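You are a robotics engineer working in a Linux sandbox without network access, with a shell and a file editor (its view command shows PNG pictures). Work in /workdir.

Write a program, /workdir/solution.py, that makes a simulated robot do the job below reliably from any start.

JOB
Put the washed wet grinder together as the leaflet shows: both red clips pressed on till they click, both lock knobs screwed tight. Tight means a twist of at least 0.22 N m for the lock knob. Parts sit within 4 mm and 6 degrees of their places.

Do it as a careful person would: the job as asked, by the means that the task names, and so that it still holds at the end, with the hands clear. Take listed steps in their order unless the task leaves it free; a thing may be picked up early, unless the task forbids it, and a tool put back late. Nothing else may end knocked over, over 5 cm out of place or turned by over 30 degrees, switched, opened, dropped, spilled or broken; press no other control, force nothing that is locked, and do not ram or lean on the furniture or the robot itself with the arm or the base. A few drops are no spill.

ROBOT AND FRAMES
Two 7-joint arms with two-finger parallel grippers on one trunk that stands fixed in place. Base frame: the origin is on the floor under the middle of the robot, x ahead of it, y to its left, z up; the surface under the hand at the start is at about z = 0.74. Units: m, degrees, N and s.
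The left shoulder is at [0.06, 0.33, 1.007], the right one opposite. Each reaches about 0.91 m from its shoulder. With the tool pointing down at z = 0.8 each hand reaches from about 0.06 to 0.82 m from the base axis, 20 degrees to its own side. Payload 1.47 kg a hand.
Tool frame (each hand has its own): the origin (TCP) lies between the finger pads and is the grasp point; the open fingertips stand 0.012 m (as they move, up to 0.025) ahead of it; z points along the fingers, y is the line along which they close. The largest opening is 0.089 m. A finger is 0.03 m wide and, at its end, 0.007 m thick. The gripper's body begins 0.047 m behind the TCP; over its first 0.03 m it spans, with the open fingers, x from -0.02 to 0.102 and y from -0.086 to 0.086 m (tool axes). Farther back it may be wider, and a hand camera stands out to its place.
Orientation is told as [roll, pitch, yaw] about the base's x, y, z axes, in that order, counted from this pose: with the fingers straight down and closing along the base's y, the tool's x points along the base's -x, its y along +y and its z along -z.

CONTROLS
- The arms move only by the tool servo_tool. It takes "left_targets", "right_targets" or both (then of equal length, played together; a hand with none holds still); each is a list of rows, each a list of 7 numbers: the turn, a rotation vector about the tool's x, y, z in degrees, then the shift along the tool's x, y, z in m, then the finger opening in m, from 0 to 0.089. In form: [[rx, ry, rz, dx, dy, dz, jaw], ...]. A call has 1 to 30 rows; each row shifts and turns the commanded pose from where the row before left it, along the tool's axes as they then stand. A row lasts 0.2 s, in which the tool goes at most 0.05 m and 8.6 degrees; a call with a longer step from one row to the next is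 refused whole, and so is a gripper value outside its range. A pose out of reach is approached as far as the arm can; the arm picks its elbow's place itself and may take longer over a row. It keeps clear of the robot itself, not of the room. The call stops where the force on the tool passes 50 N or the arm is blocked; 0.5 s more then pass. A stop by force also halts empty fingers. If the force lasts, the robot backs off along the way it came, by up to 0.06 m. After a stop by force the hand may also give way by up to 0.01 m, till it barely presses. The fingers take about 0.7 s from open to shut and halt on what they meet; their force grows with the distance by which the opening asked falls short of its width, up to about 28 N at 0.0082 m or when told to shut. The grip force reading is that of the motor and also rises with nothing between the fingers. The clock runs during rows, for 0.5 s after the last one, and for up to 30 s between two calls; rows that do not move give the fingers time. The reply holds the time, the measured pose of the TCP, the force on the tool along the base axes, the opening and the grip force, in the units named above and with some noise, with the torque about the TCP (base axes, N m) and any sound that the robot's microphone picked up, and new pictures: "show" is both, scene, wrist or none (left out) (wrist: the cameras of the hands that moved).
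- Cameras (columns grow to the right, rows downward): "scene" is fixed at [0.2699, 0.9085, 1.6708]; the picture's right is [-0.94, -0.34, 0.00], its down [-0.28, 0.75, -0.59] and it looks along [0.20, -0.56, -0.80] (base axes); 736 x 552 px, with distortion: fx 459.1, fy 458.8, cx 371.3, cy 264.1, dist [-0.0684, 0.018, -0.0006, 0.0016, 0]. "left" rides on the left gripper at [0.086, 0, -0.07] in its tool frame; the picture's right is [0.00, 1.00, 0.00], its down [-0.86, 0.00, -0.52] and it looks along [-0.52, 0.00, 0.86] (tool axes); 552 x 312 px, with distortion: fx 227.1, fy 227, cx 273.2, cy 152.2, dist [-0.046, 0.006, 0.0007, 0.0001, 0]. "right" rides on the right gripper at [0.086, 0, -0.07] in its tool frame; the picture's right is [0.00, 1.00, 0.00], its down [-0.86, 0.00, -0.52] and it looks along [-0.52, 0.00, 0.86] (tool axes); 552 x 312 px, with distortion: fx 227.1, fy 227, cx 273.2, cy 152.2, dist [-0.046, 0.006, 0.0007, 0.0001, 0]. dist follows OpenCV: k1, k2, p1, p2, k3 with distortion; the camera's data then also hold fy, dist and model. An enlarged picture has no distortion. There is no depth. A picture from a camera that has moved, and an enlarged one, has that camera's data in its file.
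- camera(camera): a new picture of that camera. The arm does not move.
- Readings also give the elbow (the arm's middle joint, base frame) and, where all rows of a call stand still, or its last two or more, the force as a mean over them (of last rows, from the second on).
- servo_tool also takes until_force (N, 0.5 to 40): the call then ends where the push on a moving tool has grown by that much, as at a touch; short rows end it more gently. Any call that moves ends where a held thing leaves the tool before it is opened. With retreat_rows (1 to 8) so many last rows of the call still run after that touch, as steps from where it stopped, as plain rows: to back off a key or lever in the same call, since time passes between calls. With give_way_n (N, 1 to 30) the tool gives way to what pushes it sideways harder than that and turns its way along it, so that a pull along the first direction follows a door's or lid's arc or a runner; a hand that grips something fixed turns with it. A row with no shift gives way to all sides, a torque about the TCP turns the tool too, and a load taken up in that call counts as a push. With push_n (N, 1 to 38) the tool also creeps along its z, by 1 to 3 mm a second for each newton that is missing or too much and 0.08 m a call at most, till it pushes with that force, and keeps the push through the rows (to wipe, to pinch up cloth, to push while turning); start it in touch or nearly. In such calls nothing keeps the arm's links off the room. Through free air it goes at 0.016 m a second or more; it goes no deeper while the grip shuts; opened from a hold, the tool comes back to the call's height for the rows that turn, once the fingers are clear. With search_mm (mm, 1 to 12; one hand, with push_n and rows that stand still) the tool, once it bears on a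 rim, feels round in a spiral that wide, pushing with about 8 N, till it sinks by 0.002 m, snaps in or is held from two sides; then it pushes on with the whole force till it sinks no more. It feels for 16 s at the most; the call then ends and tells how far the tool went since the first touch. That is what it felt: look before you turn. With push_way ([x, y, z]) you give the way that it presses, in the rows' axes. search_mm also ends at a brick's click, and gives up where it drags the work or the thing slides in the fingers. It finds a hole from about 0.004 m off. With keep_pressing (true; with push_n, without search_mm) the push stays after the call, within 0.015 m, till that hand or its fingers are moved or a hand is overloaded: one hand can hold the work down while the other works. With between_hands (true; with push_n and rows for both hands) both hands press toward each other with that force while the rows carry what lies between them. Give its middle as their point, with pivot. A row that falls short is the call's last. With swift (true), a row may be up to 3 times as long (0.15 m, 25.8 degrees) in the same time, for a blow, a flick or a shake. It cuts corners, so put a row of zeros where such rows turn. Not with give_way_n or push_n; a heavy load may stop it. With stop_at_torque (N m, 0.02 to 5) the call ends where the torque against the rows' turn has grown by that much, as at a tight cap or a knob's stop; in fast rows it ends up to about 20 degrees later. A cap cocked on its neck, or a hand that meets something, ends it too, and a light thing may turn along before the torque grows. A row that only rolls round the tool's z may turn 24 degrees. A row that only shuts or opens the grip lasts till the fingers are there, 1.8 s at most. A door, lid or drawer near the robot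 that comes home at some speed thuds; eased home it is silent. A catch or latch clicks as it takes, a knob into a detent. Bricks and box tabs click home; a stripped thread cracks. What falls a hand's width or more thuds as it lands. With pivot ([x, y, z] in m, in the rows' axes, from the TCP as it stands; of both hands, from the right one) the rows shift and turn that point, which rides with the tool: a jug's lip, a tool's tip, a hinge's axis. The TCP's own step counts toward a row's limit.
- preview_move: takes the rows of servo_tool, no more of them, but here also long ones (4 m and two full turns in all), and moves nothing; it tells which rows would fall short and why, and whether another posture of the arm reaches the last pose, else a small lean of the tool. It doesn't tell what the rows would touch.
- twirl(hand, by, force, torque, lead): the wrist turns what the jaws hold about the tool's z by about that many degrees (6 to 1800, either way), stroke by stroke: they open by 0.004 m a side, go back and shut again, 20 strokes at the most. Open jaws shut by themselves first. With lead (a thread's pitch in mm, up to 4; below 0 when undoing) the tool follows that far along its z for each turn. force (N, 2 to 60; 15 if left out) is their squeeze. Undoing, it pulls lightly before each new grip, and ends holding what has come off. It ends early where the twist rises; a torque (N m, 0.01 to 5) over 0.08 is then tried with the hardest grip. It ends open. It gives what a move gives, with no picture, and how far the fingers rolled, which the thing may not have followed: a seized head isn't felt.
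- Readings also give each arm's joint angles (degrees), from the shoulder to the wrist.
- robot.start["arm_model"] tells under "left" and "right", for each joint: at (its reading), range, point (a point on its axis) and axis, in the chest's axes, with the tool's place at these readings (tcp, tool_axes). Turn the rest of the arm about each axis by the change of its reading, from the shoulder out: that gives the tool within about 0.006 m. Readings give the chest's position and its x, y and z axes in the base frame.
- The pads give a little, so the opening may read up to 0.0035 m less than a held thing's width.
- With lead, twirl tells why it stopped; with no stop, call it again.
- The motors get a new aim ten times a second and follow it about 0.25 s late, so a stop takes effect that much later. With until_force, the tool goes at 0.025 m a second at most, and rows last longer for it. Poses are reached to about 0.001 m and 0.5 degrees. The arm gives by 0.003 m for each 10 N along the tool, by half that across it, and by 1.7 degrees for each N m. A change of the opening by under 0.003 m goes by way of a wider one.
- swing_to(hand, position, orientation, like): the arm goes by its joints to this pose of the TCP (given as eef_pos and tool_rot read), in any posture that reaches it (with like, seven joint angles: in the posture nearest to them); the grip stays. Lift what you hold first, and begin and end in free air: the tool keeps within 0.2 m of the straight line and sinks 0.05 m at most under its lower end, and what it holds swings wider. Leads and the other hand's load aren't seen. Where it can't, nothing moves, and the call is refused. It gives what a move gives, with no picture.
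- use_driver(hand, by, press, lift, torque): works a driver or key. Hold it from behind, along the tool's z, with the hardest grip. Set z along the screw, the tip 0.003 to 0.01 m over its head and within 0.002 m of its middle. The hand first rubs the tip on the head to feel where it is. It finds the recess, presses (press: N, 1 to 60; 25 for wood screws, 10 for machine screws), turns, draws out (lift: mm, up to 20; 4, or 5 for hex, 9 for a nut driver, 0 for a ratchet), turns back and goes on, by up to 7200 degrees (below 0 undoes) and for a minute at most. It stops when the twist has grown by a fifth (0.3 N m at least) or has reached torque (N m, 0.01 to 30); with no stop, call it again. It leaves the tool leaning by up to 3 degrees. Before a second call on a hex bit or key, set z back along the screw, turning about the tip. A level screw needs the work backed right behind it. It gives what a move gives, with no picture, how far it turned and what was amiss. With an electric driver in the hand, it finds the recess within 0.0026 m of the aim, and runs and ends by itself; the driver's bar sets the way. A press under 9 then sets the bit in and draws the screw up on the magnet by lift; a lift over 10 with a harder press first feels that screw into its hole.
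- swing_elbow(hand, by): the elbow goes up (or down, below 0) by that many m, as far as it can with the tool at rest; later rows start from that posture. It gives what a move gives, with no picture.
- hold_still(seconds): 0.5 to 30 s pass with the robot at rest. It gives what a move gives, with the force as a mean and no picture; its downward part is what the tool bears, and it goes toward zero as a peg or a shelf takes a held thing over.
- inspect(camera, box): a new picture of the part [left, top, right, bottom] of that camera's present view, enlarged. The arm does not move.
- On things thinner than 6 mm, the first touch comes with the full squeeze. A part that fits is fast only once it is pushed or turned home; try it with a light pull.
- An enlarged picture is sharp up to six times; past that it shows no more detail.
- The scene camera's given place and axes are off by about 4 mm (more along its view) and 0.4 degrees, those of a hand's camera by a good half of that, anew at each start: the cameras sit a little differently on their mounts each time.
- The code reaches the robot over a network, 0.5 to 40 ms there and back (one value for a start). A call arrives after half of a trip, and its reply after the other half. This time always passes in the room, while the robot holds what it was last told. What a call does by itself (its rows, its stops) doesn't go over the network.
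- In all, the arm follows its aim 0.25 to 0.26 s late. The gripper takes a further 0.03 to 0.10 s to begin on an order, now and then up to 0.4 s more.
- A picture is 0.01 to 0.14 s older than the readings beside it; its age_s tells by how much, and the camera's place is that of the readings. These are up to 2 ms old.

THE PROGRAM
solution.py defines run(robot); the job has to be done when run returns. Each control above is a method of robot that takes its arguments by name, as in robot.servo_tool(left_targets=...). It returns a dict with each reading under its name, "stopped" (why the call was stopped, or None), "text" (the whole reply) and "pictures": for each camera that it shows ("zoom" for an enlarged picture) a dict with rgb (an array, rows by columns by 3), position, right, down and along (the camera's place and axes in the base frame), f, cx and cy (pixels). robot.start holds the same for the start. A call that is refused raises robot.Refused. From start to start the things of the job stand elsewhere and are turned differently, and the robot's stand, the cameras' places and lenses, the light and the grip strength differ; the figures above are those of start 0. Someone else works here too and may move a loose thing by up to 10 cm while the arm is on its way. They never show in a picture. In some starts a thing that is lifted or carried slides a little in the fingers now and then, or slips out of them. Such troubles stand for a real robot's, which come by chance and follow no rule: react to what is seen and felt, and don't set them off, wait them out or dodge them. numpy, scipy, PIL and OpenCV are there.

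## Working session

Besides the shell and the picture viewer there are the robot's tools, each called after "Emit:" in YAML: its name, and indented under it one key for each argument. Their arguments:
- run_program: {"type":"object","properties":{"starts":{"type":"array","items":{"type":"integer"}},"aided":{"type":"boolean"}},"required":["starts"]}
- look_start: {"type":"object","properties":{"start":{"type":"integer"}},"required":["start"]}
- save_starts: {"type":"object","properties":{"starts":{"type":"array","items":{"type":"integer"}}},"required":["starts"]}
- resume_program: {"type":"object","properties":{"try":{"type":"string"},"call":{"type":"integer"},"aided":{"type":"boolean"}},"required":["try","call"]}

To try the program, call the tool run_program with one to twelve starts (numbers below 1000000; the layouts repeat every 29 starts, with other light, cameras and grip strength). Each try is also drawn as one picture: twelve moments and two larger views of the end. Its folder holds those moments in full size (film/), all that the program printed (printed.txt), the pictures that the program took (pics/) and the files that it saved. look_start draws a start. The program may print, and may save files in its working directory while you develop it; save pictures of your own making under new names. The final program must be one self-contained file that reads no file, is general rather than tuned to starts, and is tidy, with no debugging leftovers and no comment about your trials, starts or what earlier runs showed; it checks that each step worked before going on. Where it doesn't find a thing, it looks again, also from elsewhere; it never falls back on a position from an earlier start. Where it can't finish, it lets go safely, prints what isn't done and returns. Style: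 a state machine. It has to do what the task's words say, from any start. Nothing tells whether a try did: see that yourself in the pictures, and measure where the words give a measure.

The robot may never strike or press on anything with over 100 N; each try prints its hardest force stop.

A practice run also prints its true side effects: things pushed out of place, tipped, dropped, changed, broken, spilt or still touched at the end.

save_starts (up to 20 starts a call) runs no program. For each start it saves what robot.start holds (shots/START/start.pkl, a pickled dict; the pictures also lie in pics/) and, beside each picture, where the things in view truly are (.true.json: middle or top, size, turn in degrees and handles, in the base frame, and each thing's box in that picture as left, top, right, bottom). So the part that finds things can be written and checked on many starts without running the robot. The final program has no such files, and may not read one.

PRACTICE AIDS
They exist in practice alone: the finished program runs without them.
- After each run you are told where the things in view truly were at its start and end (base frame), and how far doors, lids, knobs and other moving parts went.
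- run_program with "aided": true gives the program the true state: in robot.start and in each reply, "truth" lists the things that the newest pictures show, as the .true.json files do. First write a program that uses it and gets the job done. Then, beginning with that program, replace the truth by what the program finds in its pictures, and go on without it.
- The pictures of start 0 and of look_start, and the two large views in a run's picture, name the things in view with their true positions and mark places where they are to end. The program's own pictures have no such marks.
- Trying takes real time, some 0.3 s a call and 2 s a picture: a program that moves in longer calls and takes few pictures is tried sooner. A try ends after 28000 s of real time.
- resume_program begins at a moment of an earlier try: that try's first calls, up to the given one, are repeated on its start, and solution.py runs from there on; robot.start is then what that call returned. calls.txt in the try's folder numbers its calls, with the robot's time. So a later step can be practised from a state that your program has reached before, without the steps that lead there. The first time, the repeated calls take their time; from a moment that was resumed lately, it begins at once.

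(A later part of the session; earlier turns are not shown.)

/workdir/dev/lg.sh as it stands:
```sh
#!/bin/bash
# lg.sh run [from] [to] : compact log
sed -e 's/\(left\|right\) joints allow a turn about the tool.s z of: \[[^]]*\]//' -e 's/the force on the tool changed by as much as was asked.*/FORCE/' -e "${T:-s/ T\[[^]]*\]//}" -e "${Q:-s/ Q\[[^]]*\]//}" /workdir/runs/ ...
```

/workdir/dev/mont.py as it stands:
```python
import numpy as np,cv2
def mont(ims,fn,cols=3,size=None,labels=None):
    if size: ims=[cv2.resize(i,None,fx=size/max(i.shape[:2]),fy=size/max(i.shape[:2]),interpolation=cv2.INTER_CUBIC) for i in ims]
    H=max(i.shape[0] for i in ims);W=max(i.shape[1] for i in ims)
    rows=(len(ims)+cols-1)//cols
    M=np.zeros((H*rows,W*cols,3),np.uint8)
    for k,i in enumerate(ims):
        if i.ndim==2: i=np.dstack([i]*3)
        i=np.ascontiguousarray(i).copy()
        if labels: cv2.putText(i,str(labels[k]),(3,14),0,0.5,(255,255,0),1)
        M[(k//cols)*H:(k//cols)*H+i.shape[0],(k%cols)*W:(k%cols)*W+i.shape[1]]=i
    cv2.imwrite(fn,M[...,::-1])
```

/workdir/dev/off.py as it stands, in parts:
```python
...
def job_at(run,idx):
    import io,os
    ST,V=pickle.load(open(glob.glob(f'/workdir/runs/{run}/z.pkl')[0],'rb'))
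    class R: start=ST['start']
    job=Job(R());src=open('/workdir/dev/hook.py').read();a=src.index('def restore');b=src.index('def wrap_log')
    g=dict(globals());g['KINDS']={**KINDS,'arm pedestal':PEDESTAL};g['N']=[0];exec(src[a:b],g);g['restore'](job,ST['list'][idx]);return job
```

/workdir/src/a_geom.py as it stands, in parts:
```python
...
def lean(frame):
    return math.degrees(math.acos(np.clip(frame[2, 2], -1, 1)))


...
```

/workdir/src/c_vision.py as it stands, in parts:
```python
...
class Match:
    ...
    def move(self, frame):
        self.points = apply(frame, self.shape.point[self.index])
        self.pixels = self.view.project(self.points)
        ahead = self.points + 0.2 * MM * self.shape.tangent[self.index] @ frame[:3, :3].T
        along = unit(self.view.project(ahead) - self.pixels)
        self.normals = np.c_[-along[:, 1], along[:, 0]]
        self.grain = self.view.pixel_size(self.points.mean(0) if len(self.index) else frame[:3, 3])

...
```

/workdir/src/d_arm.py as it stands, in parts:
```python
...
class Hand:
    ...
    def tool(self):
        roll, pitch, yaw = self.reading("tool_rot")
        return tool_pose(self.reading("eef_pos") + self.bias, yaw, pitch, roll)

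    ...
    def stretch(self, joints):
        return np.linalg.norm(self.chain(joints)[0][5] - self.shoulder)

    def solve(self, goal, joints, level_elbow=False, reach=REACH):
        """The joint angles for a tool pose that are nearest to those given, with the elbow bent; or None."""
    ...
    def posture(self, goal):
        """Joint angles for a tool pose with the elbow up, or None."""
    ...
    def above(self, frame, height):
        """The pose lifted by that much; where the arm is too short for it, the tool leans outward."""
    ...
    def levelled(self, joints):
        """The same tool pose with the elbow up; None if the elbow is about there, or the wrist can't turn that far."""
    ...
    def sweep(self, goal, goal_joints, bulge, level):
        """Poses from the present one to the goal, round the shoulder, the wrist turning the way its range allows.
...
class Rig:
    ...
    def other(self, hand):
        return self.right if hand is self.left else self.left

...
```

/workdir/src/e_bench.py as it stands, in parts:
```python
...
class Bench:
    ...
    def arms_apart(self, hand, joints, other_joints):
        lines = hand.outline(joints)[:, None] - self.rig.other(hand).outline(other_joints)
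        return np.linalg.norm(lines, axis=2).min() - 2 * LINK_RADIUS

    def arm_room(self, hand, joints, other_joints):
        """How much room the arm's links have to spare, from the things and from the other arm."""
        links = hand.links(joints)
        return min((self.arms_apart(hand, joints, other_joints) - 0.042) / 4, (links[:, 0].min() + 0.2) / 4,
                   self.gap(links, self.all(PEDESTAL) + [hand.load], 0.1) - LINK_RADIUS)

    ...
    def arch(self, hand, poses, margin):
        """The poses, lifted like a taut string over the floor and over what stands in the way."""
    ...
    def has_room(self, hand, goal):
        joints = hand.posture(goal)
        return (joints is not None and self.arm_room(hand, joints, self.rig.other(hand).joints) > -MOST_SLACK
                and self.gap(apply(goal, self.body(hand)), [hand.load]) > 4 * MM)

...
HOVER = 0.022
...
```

```bash
cd /workdir; cat dev/off.py; cat dev/why.py; cat src/d_arm.py
```

```text
import sys,glob,pickle,time; sys.path.insert(0,'/workdir/dev')
for f in sorted(glob.glob('/workdir/src/[a-y]_*.py')): exec(compile(open(f).read(),f,'exec'))
from mont import mont
np.set_printoptions(suppress=True,linewidth=200)
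class Fake:
    def __init__(s,n): s.start=pickle.load(open(f'/workdir/shots/{n}/start.pkl','rb'))
KINDS={k.name:k for k in (BASE,LEAFLET,COUPLER,DRUM,BUSH,CRADLE,STONE,CLIP,WIPER,LID,ARM,KNOB)}
def truth_frame(t):
    off={'grinder base':(0.047,0),'green wiper':(0.005,0.012),'lock arm':(0.0875,0),'leaflet':(0,0.0965)}.get(t['name'],(0,0))
    return shift(*t['centre'][:2],TABLE)@turn('z',t['yaw'])@shift(-off[0],-off[1])
def load(n):
    d=glob.glob(f'/workdir/runs/01[123]_start{n}/z.pkl')[0]
    S,T,log=pickle.load(open(d,'rb'))
    mounts={'left':np.eye(4),'right':np.eye(4)};V=[]
    for tag,side,pic,tool,w in S:
        v=View(pic,mounts[side]);v.tool=tool;v.screens=[(finger_shape(w,1.2),tool)];v.tag=tag;v.side=side;V.append(v)
    things=[Thing(KINDS[t['name']],truth_frame(t)) for t in T]
    if n==9: things=[t for t in things if not(t.kind is CRADLE and t.frame[0,3]>0.28)]
    return V,things,log
def draw(v,items,scale=1,screens=(),gamma=0.8):
    im=cv2.resize(v.rgb,None,fx=scale,fy=scale,interpolation=cv2.INTER_CUBIC)
    im=np.clip((im/255.)**gamma*255,0,255).astype(np.uint8)
    for shape,frame in items:
        m=Match(v,shape,frame,screens)
        for p in m.pixels: cv2.circle(im,tuple(np.round(((p+0.5)*scale-0.5)*16).astype(int).tolist()),10,(0,255,0),-1,cv2.LINE_AA,4)
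    return im
def load_cal(n):
    V,things,log=load(n);M=pickle.load(open('/workdir/dev/mounts.pkl','rb'))[n]
    for v in V:
        if v.side=='left': v.mount[:]=M[0]
        elif n not in (9,10,12): v.mount[:]=M[1]
    return [v for v in V if v.tag=='survey'],things
def run_data(run):
    ST,V=pickle.load(open(glob.glob(f'/workdir/runs/{run}/z.pkl')[0],'rb'));out={}
    for d in V:
        pic=dict(d['pic']);pic['rgb']=cv2.imdecode(pic['rgb'],1);v=View(pic,d['mount']);v.tool=v.stated@inverse(CAMERA);v.screens=[(finger_shape(d['width'],1.2),v.tool)];v.truth=d['truth'];v.side=d['side'];v.grip=d['width'];out[d['n']]=v
    return ST,out
def things_of(S):
    out=[]
    for name,d,*_ in S['things']:
        t=Thing({**KINDS,'arm pedestal':PEDESTAL}[name],None);t.__dict__.update(d);out.append(t)
    for t,e in zip(out,S['things']):
        if len(e)>2 and e[2] is not None: t.support=out[e[2]]
    return out
def save(ims,name='a',cols=2):
    h=max(i.shape[0] for i in ims);w=max(i.shape[1] for i in ims)
    ims=[cv2.copyMakeBorder(i,0,h-i.shape[0],0,w-i.shape[1],0) for i in ims]
    while len(ims)%cols: ims.append(np.zeros_like(ims[0]))
    cv2.imwrite(f'/workdir/pics/{name}.png',np.vstack([np.hstack(ims[i:i+cols]) for i in range(0,len(ims),cols)])[...,::-1])
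def job_at(run,idx):
    import io,os
    ST,V=pickle.load(open(glob.glob(f'/workdir/runs/{run}/z.pkl')[0],'rb'))
    class R: start=ST['start']
    job=Job(R());src=open('/workdir/dev/hook.py').read();a=src.index('def restore');b=src.index('def wrap_log')
    g=dict(globals());g['KINDS']={**KINDS,'arm pedestal':PEDESTAL};g['N']=[0];exec(src[a:b],g);g['restore'](job,ST['list'][idx]);return job
exec(open('/workdir/dev/off.py').read())
def why(b,h,goal):
    gj=h.posture(goal);print('goal joints',None if gj is None else np.degrees(gj).round(),'now',np.degrees(h.joints).round(),h.tool[:3,3].round(3))
    for margin,bulge in itertools.product((0.03,0.014),(0,-0.08,0.07,-0.16)):
        P=b.arch(h,h.sweep(goal,gj,bulge),margin)
        if not P: print(margin,bulge,'arch none');continue
        j=h.joints;oj=b.rig.other(h).joints;msg='ok'
        for c,f in enumerate(P):
            j=h.solve(f,j)
            if j is None: msg=f'ik {c}/{len(P)} {f[:3,3].round(3)}';break
            if c>1 and not b.arm_fits(h,j,oj):
                apart=np.linalg.norm(h.outline(j)[:,None]-b.rig.other(h).outline(oj),axis=2).min()
                msg=f'fit {c}/{len(P)} {f[:3,3].round(3)} apart {apart:.3f} gap {b.gap(h.links(j),b.all(PEDESTAL),0.1):.3f}';break
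        print(margin,bulge,msg)
if __name__=='__main__':
    job=job_at('022_start14',177);why(job.bench,job.rig.right,job.rig.right.park)
    job=job_at('022_start0',35);mv=job.move;why(job.bench,mv.hand,mv.hand.above(mv.thing.frame@mv.grip,mv.depth+0.072))
    print(job.rig.right.tool[:3,3],np.degrees(job.rig.right.joints).round())


# ---------------------------------------------------------------- the arms

WIDE = 0.089
CAMERA = pose((0.0856, 0, -0.07), np.array([[0, 1, 0], [-0.8558, 0, -0.5173], [-0.5173, 0, 0.8558]]).T)
REACH = 0.645
SHORT = "the arm fell short"


class Setback(Exception):
    """Something didn't go as it should."""


class Refusal(Setback):
    """The robot refused a call, and nothing moved."""


class Hand:
    """One arm: its readings, its kinematics and its moves."""

    def __init__(self, rig, side):
        self.rig, self.side = rig, side
        start = rig.robot.start
        model = start["arm_model"][side]
        chest = pose(start["chest position"], np.array(start["chest axes"]).T)
        self.home = np.radians(model["at"])
        self.limits = np.radians(model["range"])
        self.pivots = apply(chest, model["point"])
        self.axes = unit(np.array(model["axis"]) @ chest[:3, :3].T)
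        self.crosses = np.array([np.cross(np.eye(3), axis) for axis in self.axes])
        self.rest = chest @ pose(model["tcp"], Rotation.from_matrix(np.array(model["tool_axes"]).T).as_matrix())
        self.shoulder = self.pivots[1]
        self.mount = np.eye(4)
        self.jaw = WIDE
        self.bias = np.zeros(3)
        self.load = None
        self.calibrated = False
        self.park = tool_pose((0.33, 0.55, TABLE + 0.36) if side == "left" else (0.33, -0.38, TABLE + 0.4), 180)
        self.command = np.eye(4)
        self.lens = self.as_view(start["pictures"][side])
        self.command = self.tool

    # readings

    def reading(self, name):
        return self.rig.reply[f"{self.side}_{name}"]

    @property
    def tool(self):
        roll, pitch, yaw = self.reading("tool_rot")
        return tool_pose(self.reading("eef_pos") + self.bias, yaw, pitch, roll)

    @property
    def joints(self):
        return np.radians(self.reading("joint angles"))

    @property
    def width(self):
        return self.reading("grip_width")

    @property
    def force(self):
        return np.array(self.reading("contact_force"))

    def is_at(self, goal):
        return distance(self.tool, goal) < 0.006 and angle_between(self.tool, goal) < 2.5

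    # kinematics

    def chain(self, joints):
        """The joints' pivots and axes, and the tool's pose."""
        change = (joints - self.home)[:, None, None]
        turns = np.eye(3) + np.sin(change) * self.crosses + (1 - np.cos(change)) * self.crosses @ self.crosses
        axes, offset = np.eye(3), np.zeros(3)
        pivots, directions = np.zeros((7, 3)), np.zeros((7, 3))
        for i in range(7):
            pivots[i], directions[i] = axes @ self.pivots[i] + offset, axes @ self.axes[i]
            axes = axes @ turns[i]
            offset = pivots[i] - axes @ self.pivots[i]
        return pivots, directions, pose(offset, axes) @ self.rest

    def stretch(self, joints):
        return np.linalg.norm(self.chain(joints)[0][5] - self.shoulder)

    def solve(self, goal, joints, level_elbow=False, reach=REACH):
        """The joint angles for a tool pose that are nearest to those given, with the elbow bent; or None."""
        joints = joints.copy()
        joints[3] = max(joints[3], 0.6)
        for count in range(30):
            pivots, axes, tool = self.chain(joints)
            error = np.r_[goal[:3, 3] - tool[:3, 3], 0.25 * cv2.Rodrigues(goal[:3, :3] @ tool[:3, :3].T)[0][:, 0]]
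            jacobian = np.c_[cross(axes, tool[:3, 3] - pivots), 0.25 * axes].T
            back = jacobian.T @ np.linalg.inv(jacobian @ jacobian.T + 1e-4 * np.eye(6))
            untwist = -joints[2] * np.eye(7)[2] * (level_elbow and count < 15)
            swivel = untwist - back @ (jacobian @ untwist)
            if np.linalg.norm(error) < 1e-3 and np.abs(swivel).max() < 0.02:
                free = (joints[:6] > self.limits[:6, 0] + 0.1) & (joints[:6] < self.limits[:6, 1] - 0.1)
                return joints if free.all() and np.linalg.norm(pivots[5] - self.shoulder) < reach else None
            step = back @ error + swivel
            joints += step * min(1.0, 0.5 / np.abs(step).max())
        return None

    def posture(self, goal):
        """Joint angles for a tool pose with the elbow up, or None."""
        x, y, z = goal[:3, 3] - 0.247 * goal[:3, 2] - self.shoulder
        if math.hypot(x, y, z) > 0.73:
            return None
        joints = np.array([math.atan2(y, x) * self.axes[0, 2], 0.3, 0.0, 1.2, 0.0, 0.9, 0.0])
        _, axes, tool = self.chain(joints)
        joints[6] = math.atan2(cross(tool[:3, 0], goal[:3, 0]) @ axes[6], tool[:3, 0] @ goal[:3, 0])
        joints = self.solve(goal, joints, level_elbow=True)
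        if joints is None:
            return None
        joints[6] = wrap(joints[6], 2 * np.pi)
        return joints if abs(joints[6]) < math.radians(160) else None

    def plain_postures(self, height):
        """Pairs of a pose, at that height with the tool pointing down, and its joint angles; the nearest come first."""
        x, y, _ = self.tool[:3, 3] - self.shoulder
        ahead = shift(*self.shoulder[:2]) @ turn("z", math.degrees(math.atan2(y, x)))
        goals = [ahead @ tool_pose((radius, 0, height), spin) for radius in (0.46, 0.34) for spin in (90, 180, 270)]
        pairs = [(goal, joints) for goal in goals if (joints := self.posture(goal)) is not None]
        return sorted(pairs, key=lambda pair: np.linalg.norm(pair[1] - self.joints))

    def above(self, frame, height):
        """The pose lifted by that much; where the arm is too short for it, the tool leans outward."""
        x, y, _ = frame[:3, 3] - self.shoulder
        for angle in np.radians(range(0, 25, 4)):
            lifted = pose(frame[:3, 3] + height * UP, rotation(angle * unit(np.array([y, -x, 0]))) @ frame[:3, :3])
            joints = self.posture(lifted)
            if joints is not None and self.stretch(joints) < REACH - 0.01:
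                return lifted
        return raised(frame, height)

    def levelled(self, joints):
        """The same tool pose with the elbow up; None if the elbow is about there, or the wrist can't turn that far."""
        pivots, _, tool = self.chain(joints)
        level = self.solve(tool, joints, level_elbow=True) if abs(joints[2]) < 1.2 else None
        if level is None:
            level = self.posture(tool)
        if level is None or abs(level[6]) > math.radians(168):
            return None
        return level if np.linalg.norm(self.chain(level)[0][3] - pivots[3]) > 0.05 else None

    def links(self, joints):
        """Points along the middle of the arm, from the elbow to the gripper."""
        pivots, axes, tool = self.chain(joints)
        knee = apply(tool, [0, 0, -0.247])
        lines = [(pivots[2], pivots[3], 2), (pivots[3], pivots[5], 10), (pivots[5], knee, 3),
                 (knee, apply(tool, [0, 0, -0.19]), 3)]
        lines += [(pivots[i] - 0.03 * axes[i], pivots[i] + 0.03 * axes[i], 2) for i in (3, 5)]
        return np.concatenate([np.linspace(a, b, count) for a, b, count in lines])

    def outline(self, joints):
        """Like links, with the upper arm, the gripper and its camera."""
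        pivots, _, tool = self.chain(joints)
        gripper = [[0, 0, -0.12], [0, 0.035, -0.05], [0, -0.035, -0.05], [0, 0, -0.02], [0.055, 0, -0.09]]
        return np.r_[np.linspace(self.shoulder, pivots[2], 6), self.links(joints), apply(tool, gripper)]

    def sweep(self, goal, goal_joints, bulge, level):
        """Poses from the present one to the goal, round the shoulder, the wrist turning the way its range allows.

        The tool's lean goes round with the wrist, which keeps a load `level`, or else with the arm."""
        ends = []
        for frame, joints in ((self.tool, self.joints), (goal, goal_joints)):
            x, y, z = frame[:3, 3] - self.shoulder
            tilt = unit(cross(-UP, frame[:3, 2])) * (180 - lean(frame))
            bearing, yaw = math.atan2(y, x), heading(rotation(-np.radians(tilt)) @ frame[:3, :3] @ TOOL_DOWN)
            pivots = self.chain(joints)[0]
            forearm = pivots[5] - pivots[3]
            spin = math.degrees(math.atan2(forearm[1], forearm[0]) + joints[6] * self.axes[6, 2]) + 180
            tilt = apply(turn("z", -(yaw if level else math.degrees(bearing))), tilt)
            ends.append(np.array([math.hypot(x, y), bearing, z, spin + wrap(yaw - spin), *tilt]))
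        first, change = ends[0], ends[1] - ends[0]
        length = math.hypot(change[0], (first[0] + change[0] / 2) * change[1], change[2], 2 * bulge)
        poses = []
        for share in np.linspace(0, 1, 2 + int(max(length / 0.02, np.abs(change[3:]).sum() / 10))):
            radius, bearing, z, yaw, *tilt = first + share * change
            radius += bulge * math.sin(math.pi * share)
            tilt = apply(turn("z", yaw if level else math.degrees(bearing)), np.radians(tilt))
            position = self.shoulder + [radius * math.cos(bearing), radius * math.sin(bearing), z]
            poses.append(pose(position, rotation(tilt)) @ tool_pose((0, 0, 0), yaw))
        return poses

    # moves

    def servo(self, rows, **options):
        """Play rows. The joints land a little beside the commanded pose, so that pose is tracked by a running mean."""
        rows = [[float(value) for value in row] for row in rows]
        reply = self.rig.call("servo_tool", **{f"{self.side}_targets": rows}, **options)
        for row in rows:
            self.command = self.command @ pose(row[3:6], rotation(np.radians(row[:3])))
        if reply["stopped"] or distance(self.command, self.tool) > 3 * MM or angle_between(self.command, self.tool) > 1:
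            self.command = self.tool
        elif np.any(np.array(rows)[:, :6]):
            self.command = between(self.command, self.tool, 0.3)
        return reply

    def use(self, control, **arguments):
        reply = self.rig.call(control, hand=self.side, **arguments)
        self.command = self.tool
        return reply

    def rows_along(self, poses, pace, spin=8.0):
        """Rows through the poses from the present one; `pace` is the longest step, eased at both ends."""
        poses = [self.command] + list(poses)
        costs = [max(distance(a, b) / pace, angle_between(a, b) / spin, 1e-6) for a, b in zip(poses, poses[1:])]
        marks = np.r_[0, np.cumsum(costs)]
        steps = np.ones(max(1, math.ceil(marks[-1])))
        if pace > 0.012 and len(steps) > 1:
            steps = np.r_[0.5, np.ones(max(0, math.ceil(marks[-1] - 1.25))), 0.55, 0.2]
        rows, last = [], poses[0]
        for mark in np.cumsum(steps) / steps.sum() * marks[-1]:
            i = min(int(np.searchsorted(marks, mark)), len(poses) - 1)
            here = between(poses[i - 1], poses[i], (mark - marks[i - 1]) / costs[i - 1])
            step, last = inverse(last) @ here, here
            rows.append([*np.degrees(rotation_vector(step)), *step[:3, 3], self.jaw])
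        return rows

    def follow(self, poses, pace=0.045, spin=8.0, **options):
        """Go through the poses; tells why the move ended early, or None."""
        rows = self.rows_along(poses, pace, spin)
        for first in range(0, len(rows), 30):
            reply = self.servo(rows[first:first + 30], **options)
            if reply["stopped"] or "out of reach" in reply["text"]:
                return reply["stopped"] or SHORT
        return None

    def go(self, poses, pace=0.045, spin=8.0, **options):
        stopped = self.follow(poses, pace, spin, **options)
        if stopped:
            raise Setback(stopped)

    def feel(self, poses, pace, force):
        """Go through the poses till something is touched; tells whether it was."""
        stopped = self.follow(poses, pace, until_force=force)
        if stopped and "force" not in stopped:
            raise Setback(stopped)
        return bool(stopped)

    def press_down(self, force, rows, **options):
        way = [float(value) for value in -self.tool[2, :3]]
        self.servo([[0] * 6 + [self.jaw]] * rows, push_n=force, push_way=way, **options)
        self.command = self.tool

    def wait(self, rows=1):
        self.servo([[0] * 6 + [self.jaw]] * rows)

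    def raise_elbow(self):
        if self.levelled(self.joints) is not None:
            self.use("swing_elbow", by=0.15)

    def swing(self, goal, joints):
        """Go by the joints to a plain posture."""
        self.use("swing_to", position=(goal[:3, 3] - self.bias).tolist(), like=np.degrees(joints).tolist(),
                 orientation=[0.0, 0.0, wrap(heading(goal) + 180)])

    def set_jaw(self, opening):
        self.jaw = float(np.clip(opening, 0, WIDE))
        return self.servo([[0] * 6 + [self.jaw]])

    # the camera

    def aim(self, point, range_, spin, outward):
        """The tool pose from which the camera looks straight at the point; the tool leans `outward` of the shoulder."""
        x, y, _ = point - self.shoulder
        frame = turn("z", math.degrees(math.atan2(y, x))) @ turn("y", -outward) @ tool_pose((0, 0, 0), spin)
        return shift(*(point - apply(frame @ CAMERA, [0, 0, range_]))) @ frame

    def as_view(self, picture):
        view = View(picture, self.mount)
        view.tool = view.stated @ inverse(CAMERA)
        change = view.tool[:3, 3] - self.tool[:3, 3]
        self.bias, self.command = self.bias + change, shift(*change) @ self.command
        view.screens = [(finger_shape(self.width, 1.2), view.tool)]
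        return view

    def picture(self):
        return self.as_view(self.rig.call("camera", camera=self.side)["pictures"][self.side])

    def close_up(self, points):
        """An enlarged picture of the points, or None if they are out of view."""
        lens = self.lens
        local = apply(inverse(self.tool @ CAMERA @ self.mount), points)
        pixels = np.stack(lens.pixels(*local[local[:, 2] > 0.02].T), -1)
        if not len(pixels):
            return None
        size = np.array([lens.width, lens.height])
        low, high = np.clip(pixels.min(0), 0, size), np.clip(pixels.max(0), 0, size)
        if (high - low).min() < 3:
            return None
        half = size / 2 * np.clip(((high - low) / size).max(), 1 / 6, 1)
        centre = np.clip((low + high) / 2, half, size - half)
        box = [int(value) for value in np.round(np.r_[centre - half, centre + half])]
        return self.as_view(self.rig.call("inspect", camera=self.side, box=box)["pictures"]["zoom"])


class Rig:
    """The robot, with its latest readings."""

    def __init__(self, robot):
        self.robot, self.reply, self.sounds = robot, robot.start, []
        self.hands = self.left, self.right = Hand(self, "left"), Hand(self, "right")

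    def other(self, hand):
        return self.right if hand is self.left else self.left

    def call(self, control, **arguments):
        try:
            reply = getattr(self.robot, control)(**arguments)
        except self.robot.Refused as refusal:
            raise Refusal(f"{control} was refused: {refusal}") from refusal
        self.reply = {**self.reply, **reply}
        self.sounds += [line for line in reply["text"].splitlines() if line.startswith("heard")]
        return reply
```

```bash
cd /workdir; W=200 dev/lg.sh 032_start73 268 345
```

```text
 PLAN 1s roller cradle left cost 0.8 pitch 12  from [290.3 -184.5 -0.0] h91.0 l0.0 to [449.3 228.6 119.5] h90.0 l0.0
== approach #34 n232 real 1093 cpu 60
  233 t312 servo l n1  p[449.5 229.0 191.5] F[-0.2 0.3 0.7] w29.5 g0 
  234 t313 swing l n0 {'by': 0.15} p[449.3 229.1 191.4] F[0.0 0.5 0.2] w29.5 g0 left hand out of reach, approached as far as the arm can: row 1
  235 t317 servo l n8  p[449.7 228.3 374.7] F[0.1 -0.7 0.5] w29.5 g0 
  236 t321 swing l n0 {'position': [0.5058067961074715, 0.21545821200782567, 1.1149455791148986], 'like': [14.5196389258108, -2.835393338077142, -0.0011108842000354777, 95.8549310206827, -0.0030306730
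  237 t325 servo l n13  p[289.3 -182.8 218.0] F[0.2 0.5 -1.4] w29.5 g0 
  238 t326 servo l n1  p[289.8 -182.3 217.6] F[-0.3 0.4 0.0] w37.5 g0 
 sight_closely 0.1s roller cradle 0.66 q0.66 m0.6 s1.00 [290.4 -184.0 -0.0] h91.3 l0.0 
  240 t330 servo l n13 {'until_force': 7} p[291.2 -181.7 157.8] F[-0.1 -0.2 0.0] w37.5 g0 
  241 t331 servo l n1  p[291.3 -182.0 158.2] F[0.1 -0.3 -0.1] w37.5 g0 
 sight_closely 0.1s roller cradle 0.65 q0.65 m0.5 s1.00 [290.5 -183.8 -0.0] h91.3 l0.0 
== take #35 n242 real 1116 cpu 62
  243 t335 servo l n16 {'until_force': 7} p[291.5 -182.5 94.8] F[0.3 -0.2 0.1] w37.5 g0 
  244 t336 servo l n1  p[291.6 -182.4 94.6] F[-0.8 -0.9 0.3] w19.9 g28 
  245 t337 servo l n1  p[291.6 -182.4 94.6] F[-0.3 0.6 -0.6] w19.9 g28 
 measure_grip 0.1s [291.6 -184.0 -0.0] h91.3 l0.0 
== lift #36 n246 real 1124 cpu 62
  247 t339 servo l n4  p[290.8 -181.8 120.3] F[0.0 -0.8 -1.3] w19.9 g27 
== carry #37 n247 real 1126 cpu 62
  248 t342 servo l n21  p[339.4 -135.8 299.4] F[-1.2 0.9 1.2] w0.3 g22 stopped in row 8 (left hand): the held thing left the tool; the commanded pose is now the measured one
!! SETBACK stopped in row 8 (left hand): the held thing left the tool; the commanded pose is now the measured one
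== recover #38 n248 real 1130 cpu 63
  249 t343 servo l n3  p[336.8 -137.5 294.8] F[-0.1 -0.2 0.0] w0.3 g23 
  250 t345 servo l n1  p[336.8 -137.5 294.8] F[1.0 1.8 -0.2] w27.8 g0 
  251 t348 servo l n13 {'until_force': 10} p[336.5 -137.3 354.6] F[-0.6 0.4 0.5] w27.8 g0 
  252 t350 servo l n4  p[337.6 -138.1 384.7] F[-0.2 -0.2 0.0] w27.8 g0 
== search #39 n252 real 1137 cpu 63
  253 t355 servo l n19  p[330.1 549.2 360.6] F[0.0 -0.1 -0.1] w27.8 g0 
  254 t356 swing l n0 {'by': 0.15} p[330.1 549.2 360.6] F[-0.1 -0.2 -1.1] w27.8 g0 left hand out of reach, approached as far as the arm can: row 1
  255 t358 servo r n9  p[368.6 -116.1 275.3] F[0.2 -0.7 -0.1] w63.7 g0 
  256 t360 servo r n1  p[369.0 -116.2 275.8] F[0.3 -0.2 -0.3] w63.7 g0 
  257 t361 servo r n1  p[369.0 -116.2 275.8] F[-0.5 1.2 0.2] w88.8 g0 
 sight_closely 0.1s red clip 0.83 q0.83 m0.9 s1.00 [279.2 104.1 -0.0] h68.5 l0.0 
 sight_closely 0.1s red clip 0.86 q0.86 m0.7 s1.00 [220.7 179.6 -0.0] h12.5 l0.0 
 sight_closely 0.2s roller stone 0.49 q0.49 m0.6 s1.00 [421.1 -175.9 -0.0] h162.2 l0.0 
 sight_closely 0.1s lock knob 0.65 q0.65 m0.4 s1.00 [494.4 -298.8 0.0] h0.1 l0.0 
 sight_closely 0.2s roller stone 0.53 q0.53 m0.6 s1.00 [437.7 -81.1 0.0] h87.6 l0.0 
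 sight_closely 0.1s roller cradle 0.61 q0.61 m0.5 s1.00 [290.0 -184.7 0.0] h93.9 l0.0 
 sight_closely 0.3s roller stone 0.48 q0.48 m0.6 s1.00 [421.1 -175.9 0.0] h162.2 l0.0 
 scan 3.9s []

    grinder base 1.00 [449.8 228.8 0.0] h-90.0 l0.0 
    drum lid 0.87 [561.4 478.9 0.0] h-0.0 l0.0 
    red clip 0.83 [279.2 104.1 -0.0] h68.5 l0.0 
    red clip 0.86 [220.7 179.6 -0.0] h12.5 l0.0 
    lock knob 0.59 [321.1 -345.7 -0.0] h-1.2 l0.0 
    roller stone 0.49 [421.1 -175.9 -0.0] h162.2 l0.0 
    green wiper 0.74 [484.2 704.7 0.0] h39.4 l0.0 
    green wiper 0.62 [273.4 652.0 0.0] h69.3 l0.0 
    lock arm 0.79 [683.7 -63.4 -0.0] h-114.5 l0.0 
    lock knob 0.65 [494.4 -298.8 0.0] h-0.3 l0.0 
    roller stone 0.53 [437.7 -81.1 0.0] h87.6 l0.0 
    leaflet 1.00 [715.1 271.2 0.0] h-87.3 l0.0 
    roller cradle 0.61 [290.0 -184.7 0.0] h93.9 l0.0  missing []
== choose #40 n265 real 1166 cpu 67
 PLAN 1s roller cradle left cost 1.8 pitch 12  from [290.0 -184.7 0.0] h93.9 l0.0 to [449.3 228.6 119.5] h90.0 l0.0
== approach #41 n265 real 1167 cpu 68
  266 t371 servo r n9  p[330.7 -380.8 400.6] F[-0.3 -0.1 0.4] w88.8 g0 
  267 t372 servo l n1  p[330.5 548.8 360.5] F[0.5 0.7 0.7] w27.8 g0 
  268 t373 swing l n0 {'by': 0.15} p[330.5 548.8 360.5] F[0.0 -0.5 -0.1] w27.8 g0 left hand out of reach, approached as far as the arm can: row 1
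  269 t378 servo l n21  p[288.7 -182.1 214.7] F[0.2 -1.0 -0.9] w27.8 g0 
  270 t380 servo l n1  p[288.8 -181.8 214.6] F[-0.9 -0.7 -0.6] w37.8 g0 
 sight_closely 0.1s roller cradle 0.61 q0.61 m0.5 s0.93 [290.8 -184.9 0.0] h93.9 l0.0 
  272 t384 servo l n12 {'until_force': 7} p[290.3 -183.6 158.0] F[0.1 -0.6 0.4] w37.8 g0 
  273 t384 servo l n1  p[290.3 -183.6 158.2] F[1.6 -0.4 0.6] w37.8 g0 
 sight_closely 0.1s roller cradle 0.62 q0.62 m0.5 s0.81 [291.0 -185.1 0.0] h94.0 l0.0 
== take #42 n274 real 1185 cpu 68
  275 t389 servo l n16 {'until_force': 7} p[290.5 -182.3 96.3] F[-0.1 0.0 -1.0] w37.8 g0 
  276 t390 servo l n1  p[290.6 -183.4 96.5] F[-0.7 0.1 -0.1] w19.0 g28 
  277 t391 servo l n1  p[290.5 -183.5 96.6] F[0.3 0.1 -0.3] w19.0 g28 
 measure_grip 0.1s [291.4 -184.1 -0.1] h93.9 l0.1 
== lift #43 n278 real 1194 cpu 68
  279 t393 servo l n4  p[289.5 -182.6 119.9] F[0.2 0.1 -1.1] w19.0 g28 
== carry #44 n279 real 1196 cpu 68
  280 t398 servo l n21  p[448.5 229.6 313.2] F[-1.0 1.0 -1.6] w19.0 g28 
  281 t399 servo l n1  p[448.5 229.3 313.6] F[0.0 -0.1 -1.1] w19.0 g28 
 measure_slide 0.1s [0.69 0.69 0.69] slide [0.0 0.0 0.0][-0.0 0.0 0.0] at [449.1 228.2 217.5] h90.1 l0.3 
```

```bash
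cd /workdir; export OMP_NUM_THREADS=1 OPENBLAS_NUM_THREADS=1; cat > /tmp/w.py <<'E'
exec(open('/workdir/dev/off.py').read())
def why(b,h,goal):
    gj=h.posture(goal);print('goal',goal[:3,3].round(3),'lean',round(lean(goal)),'joints',None if gj is None else np.degrees(gj).round(),'now',np.degrees(h.joints).round(),h.tool[:3,3].round(3),'room',b.has_room(h,goal))
    if gj is None: return
    for (margin,slack),bulge in itertools.product(((0.03,0),(0.009,0.007)),(0,-0.08,0.07,-0.16)):
        P=b.arch(h,h.sweep(goal,gj,bulge,True),margin)
        if not P: print(margin,bulge,'arch none');continue
        j=h.joints;oj=b.rig.other(h).joints;msg='ok'
        for c,f in enumerate(P):
            j0=j;j=h.solve(f,j)
            if j is None:
                k=h.solve(f,j0,reach=1)
                msg=f'ik {c}/{len(P)} {f[:3,3].round(3)} {np.degrees(j0).round()} {h.stretch(j0):.3f} {k is not None and h.stretch(k)}';break
            if c>1 and b.arm_room(h,j,oj)<-slack:
                msg=f'room {c}/{len(P)} {f[:3,3].round(3)} apart {b.arms_apart(h,j,oj):.3f} room {b.arm_room(h,j,oj):.3f}';break
            if (np.abs(j[4::2])>np.radians([120,171])).any(): msg=f'twist {c} {np.degrees(j).round()}';break
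            l=h.levelled(j) if c%3==2 and c<len(P)-3 else None
            if l is not None: j=l
        print(margin,bulge,msg)
job=job_at('032_start76',60);h=job.move.hand
for more in (0.045,0): why(job.bench,h,h.above(job.landing,job.entry+HOVER+more))
E
python /tmp/w.py
```

```text
goal [0.448 0.227 1.01 ] lean 176 joints [ 55.  44.   0.  47.  -0.  85. 145.] now [ 13.   6. -25. 140.   4.  34. -32.] [ 0.463 -0.416  0.809] room True
0.03 0 ik 35/39 [0.474 0.19  1.064] [ 54.  43. -11.  41.   8.  94. 128.] 0.641 0.646729575273824
0.03 -0.08 ik 36/39 [0.457 0.203 1.066] [ 50.  39.   2.  45.  -1.  92. 136.] 0.636 0.6466880109591038
0.03 0.07 ik 31/39 [0.54  0.137 1.043] [ 49.  46. -18.  40.  15.  93. 107.] 0.642 0.6455962474717161
0.03 -0.16 ik 40/42 [0.448 0.227 1.065] [ 48.  44.  14.  39. -10.  94. 144.] 0.642 False
0.009 0 ik 37/39 [0.448 0.227 1.04 ] [ 58.  46. -12.  39.   9.  92. 137.] 0.642 0.6476271558117442
0.009 -0.08 ik 37/39 [0.448 0.227 1.04 ] [ 53.  42.   1.  45.  -1.  89. 141.] 0.637 0.6471796661958902
0.009 0.07 ik 35/39 [0.481 0.2   1.04 ] [ 57.  48. -20.  38.  16.  93. 126.] 0.644 0.6469948317339566
0.009 -0.16 ik 40/42 [0.448 0.227 1.041] [ 47.  40.  14.  49.  -9.  88. 144.] 0.632 0.6479357958169452
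goal [0.448 0.227 0.965] lean 176 joints [ 55.  42.   0.  58.   0.  76. 145.] now [ 13.   6. -25. 140.   4.  34. -32.] [ 0.463 -0.416  0.809] room False
0.03 0 arch none
0.03 -0.08 arch none
0.03 0.07 arch none
0.03 -0.16 arch none
0.009 0 arch none
0.009 -0.08 arch none
0.009 0.07 arch none
0.009 -0.16 arch none
```

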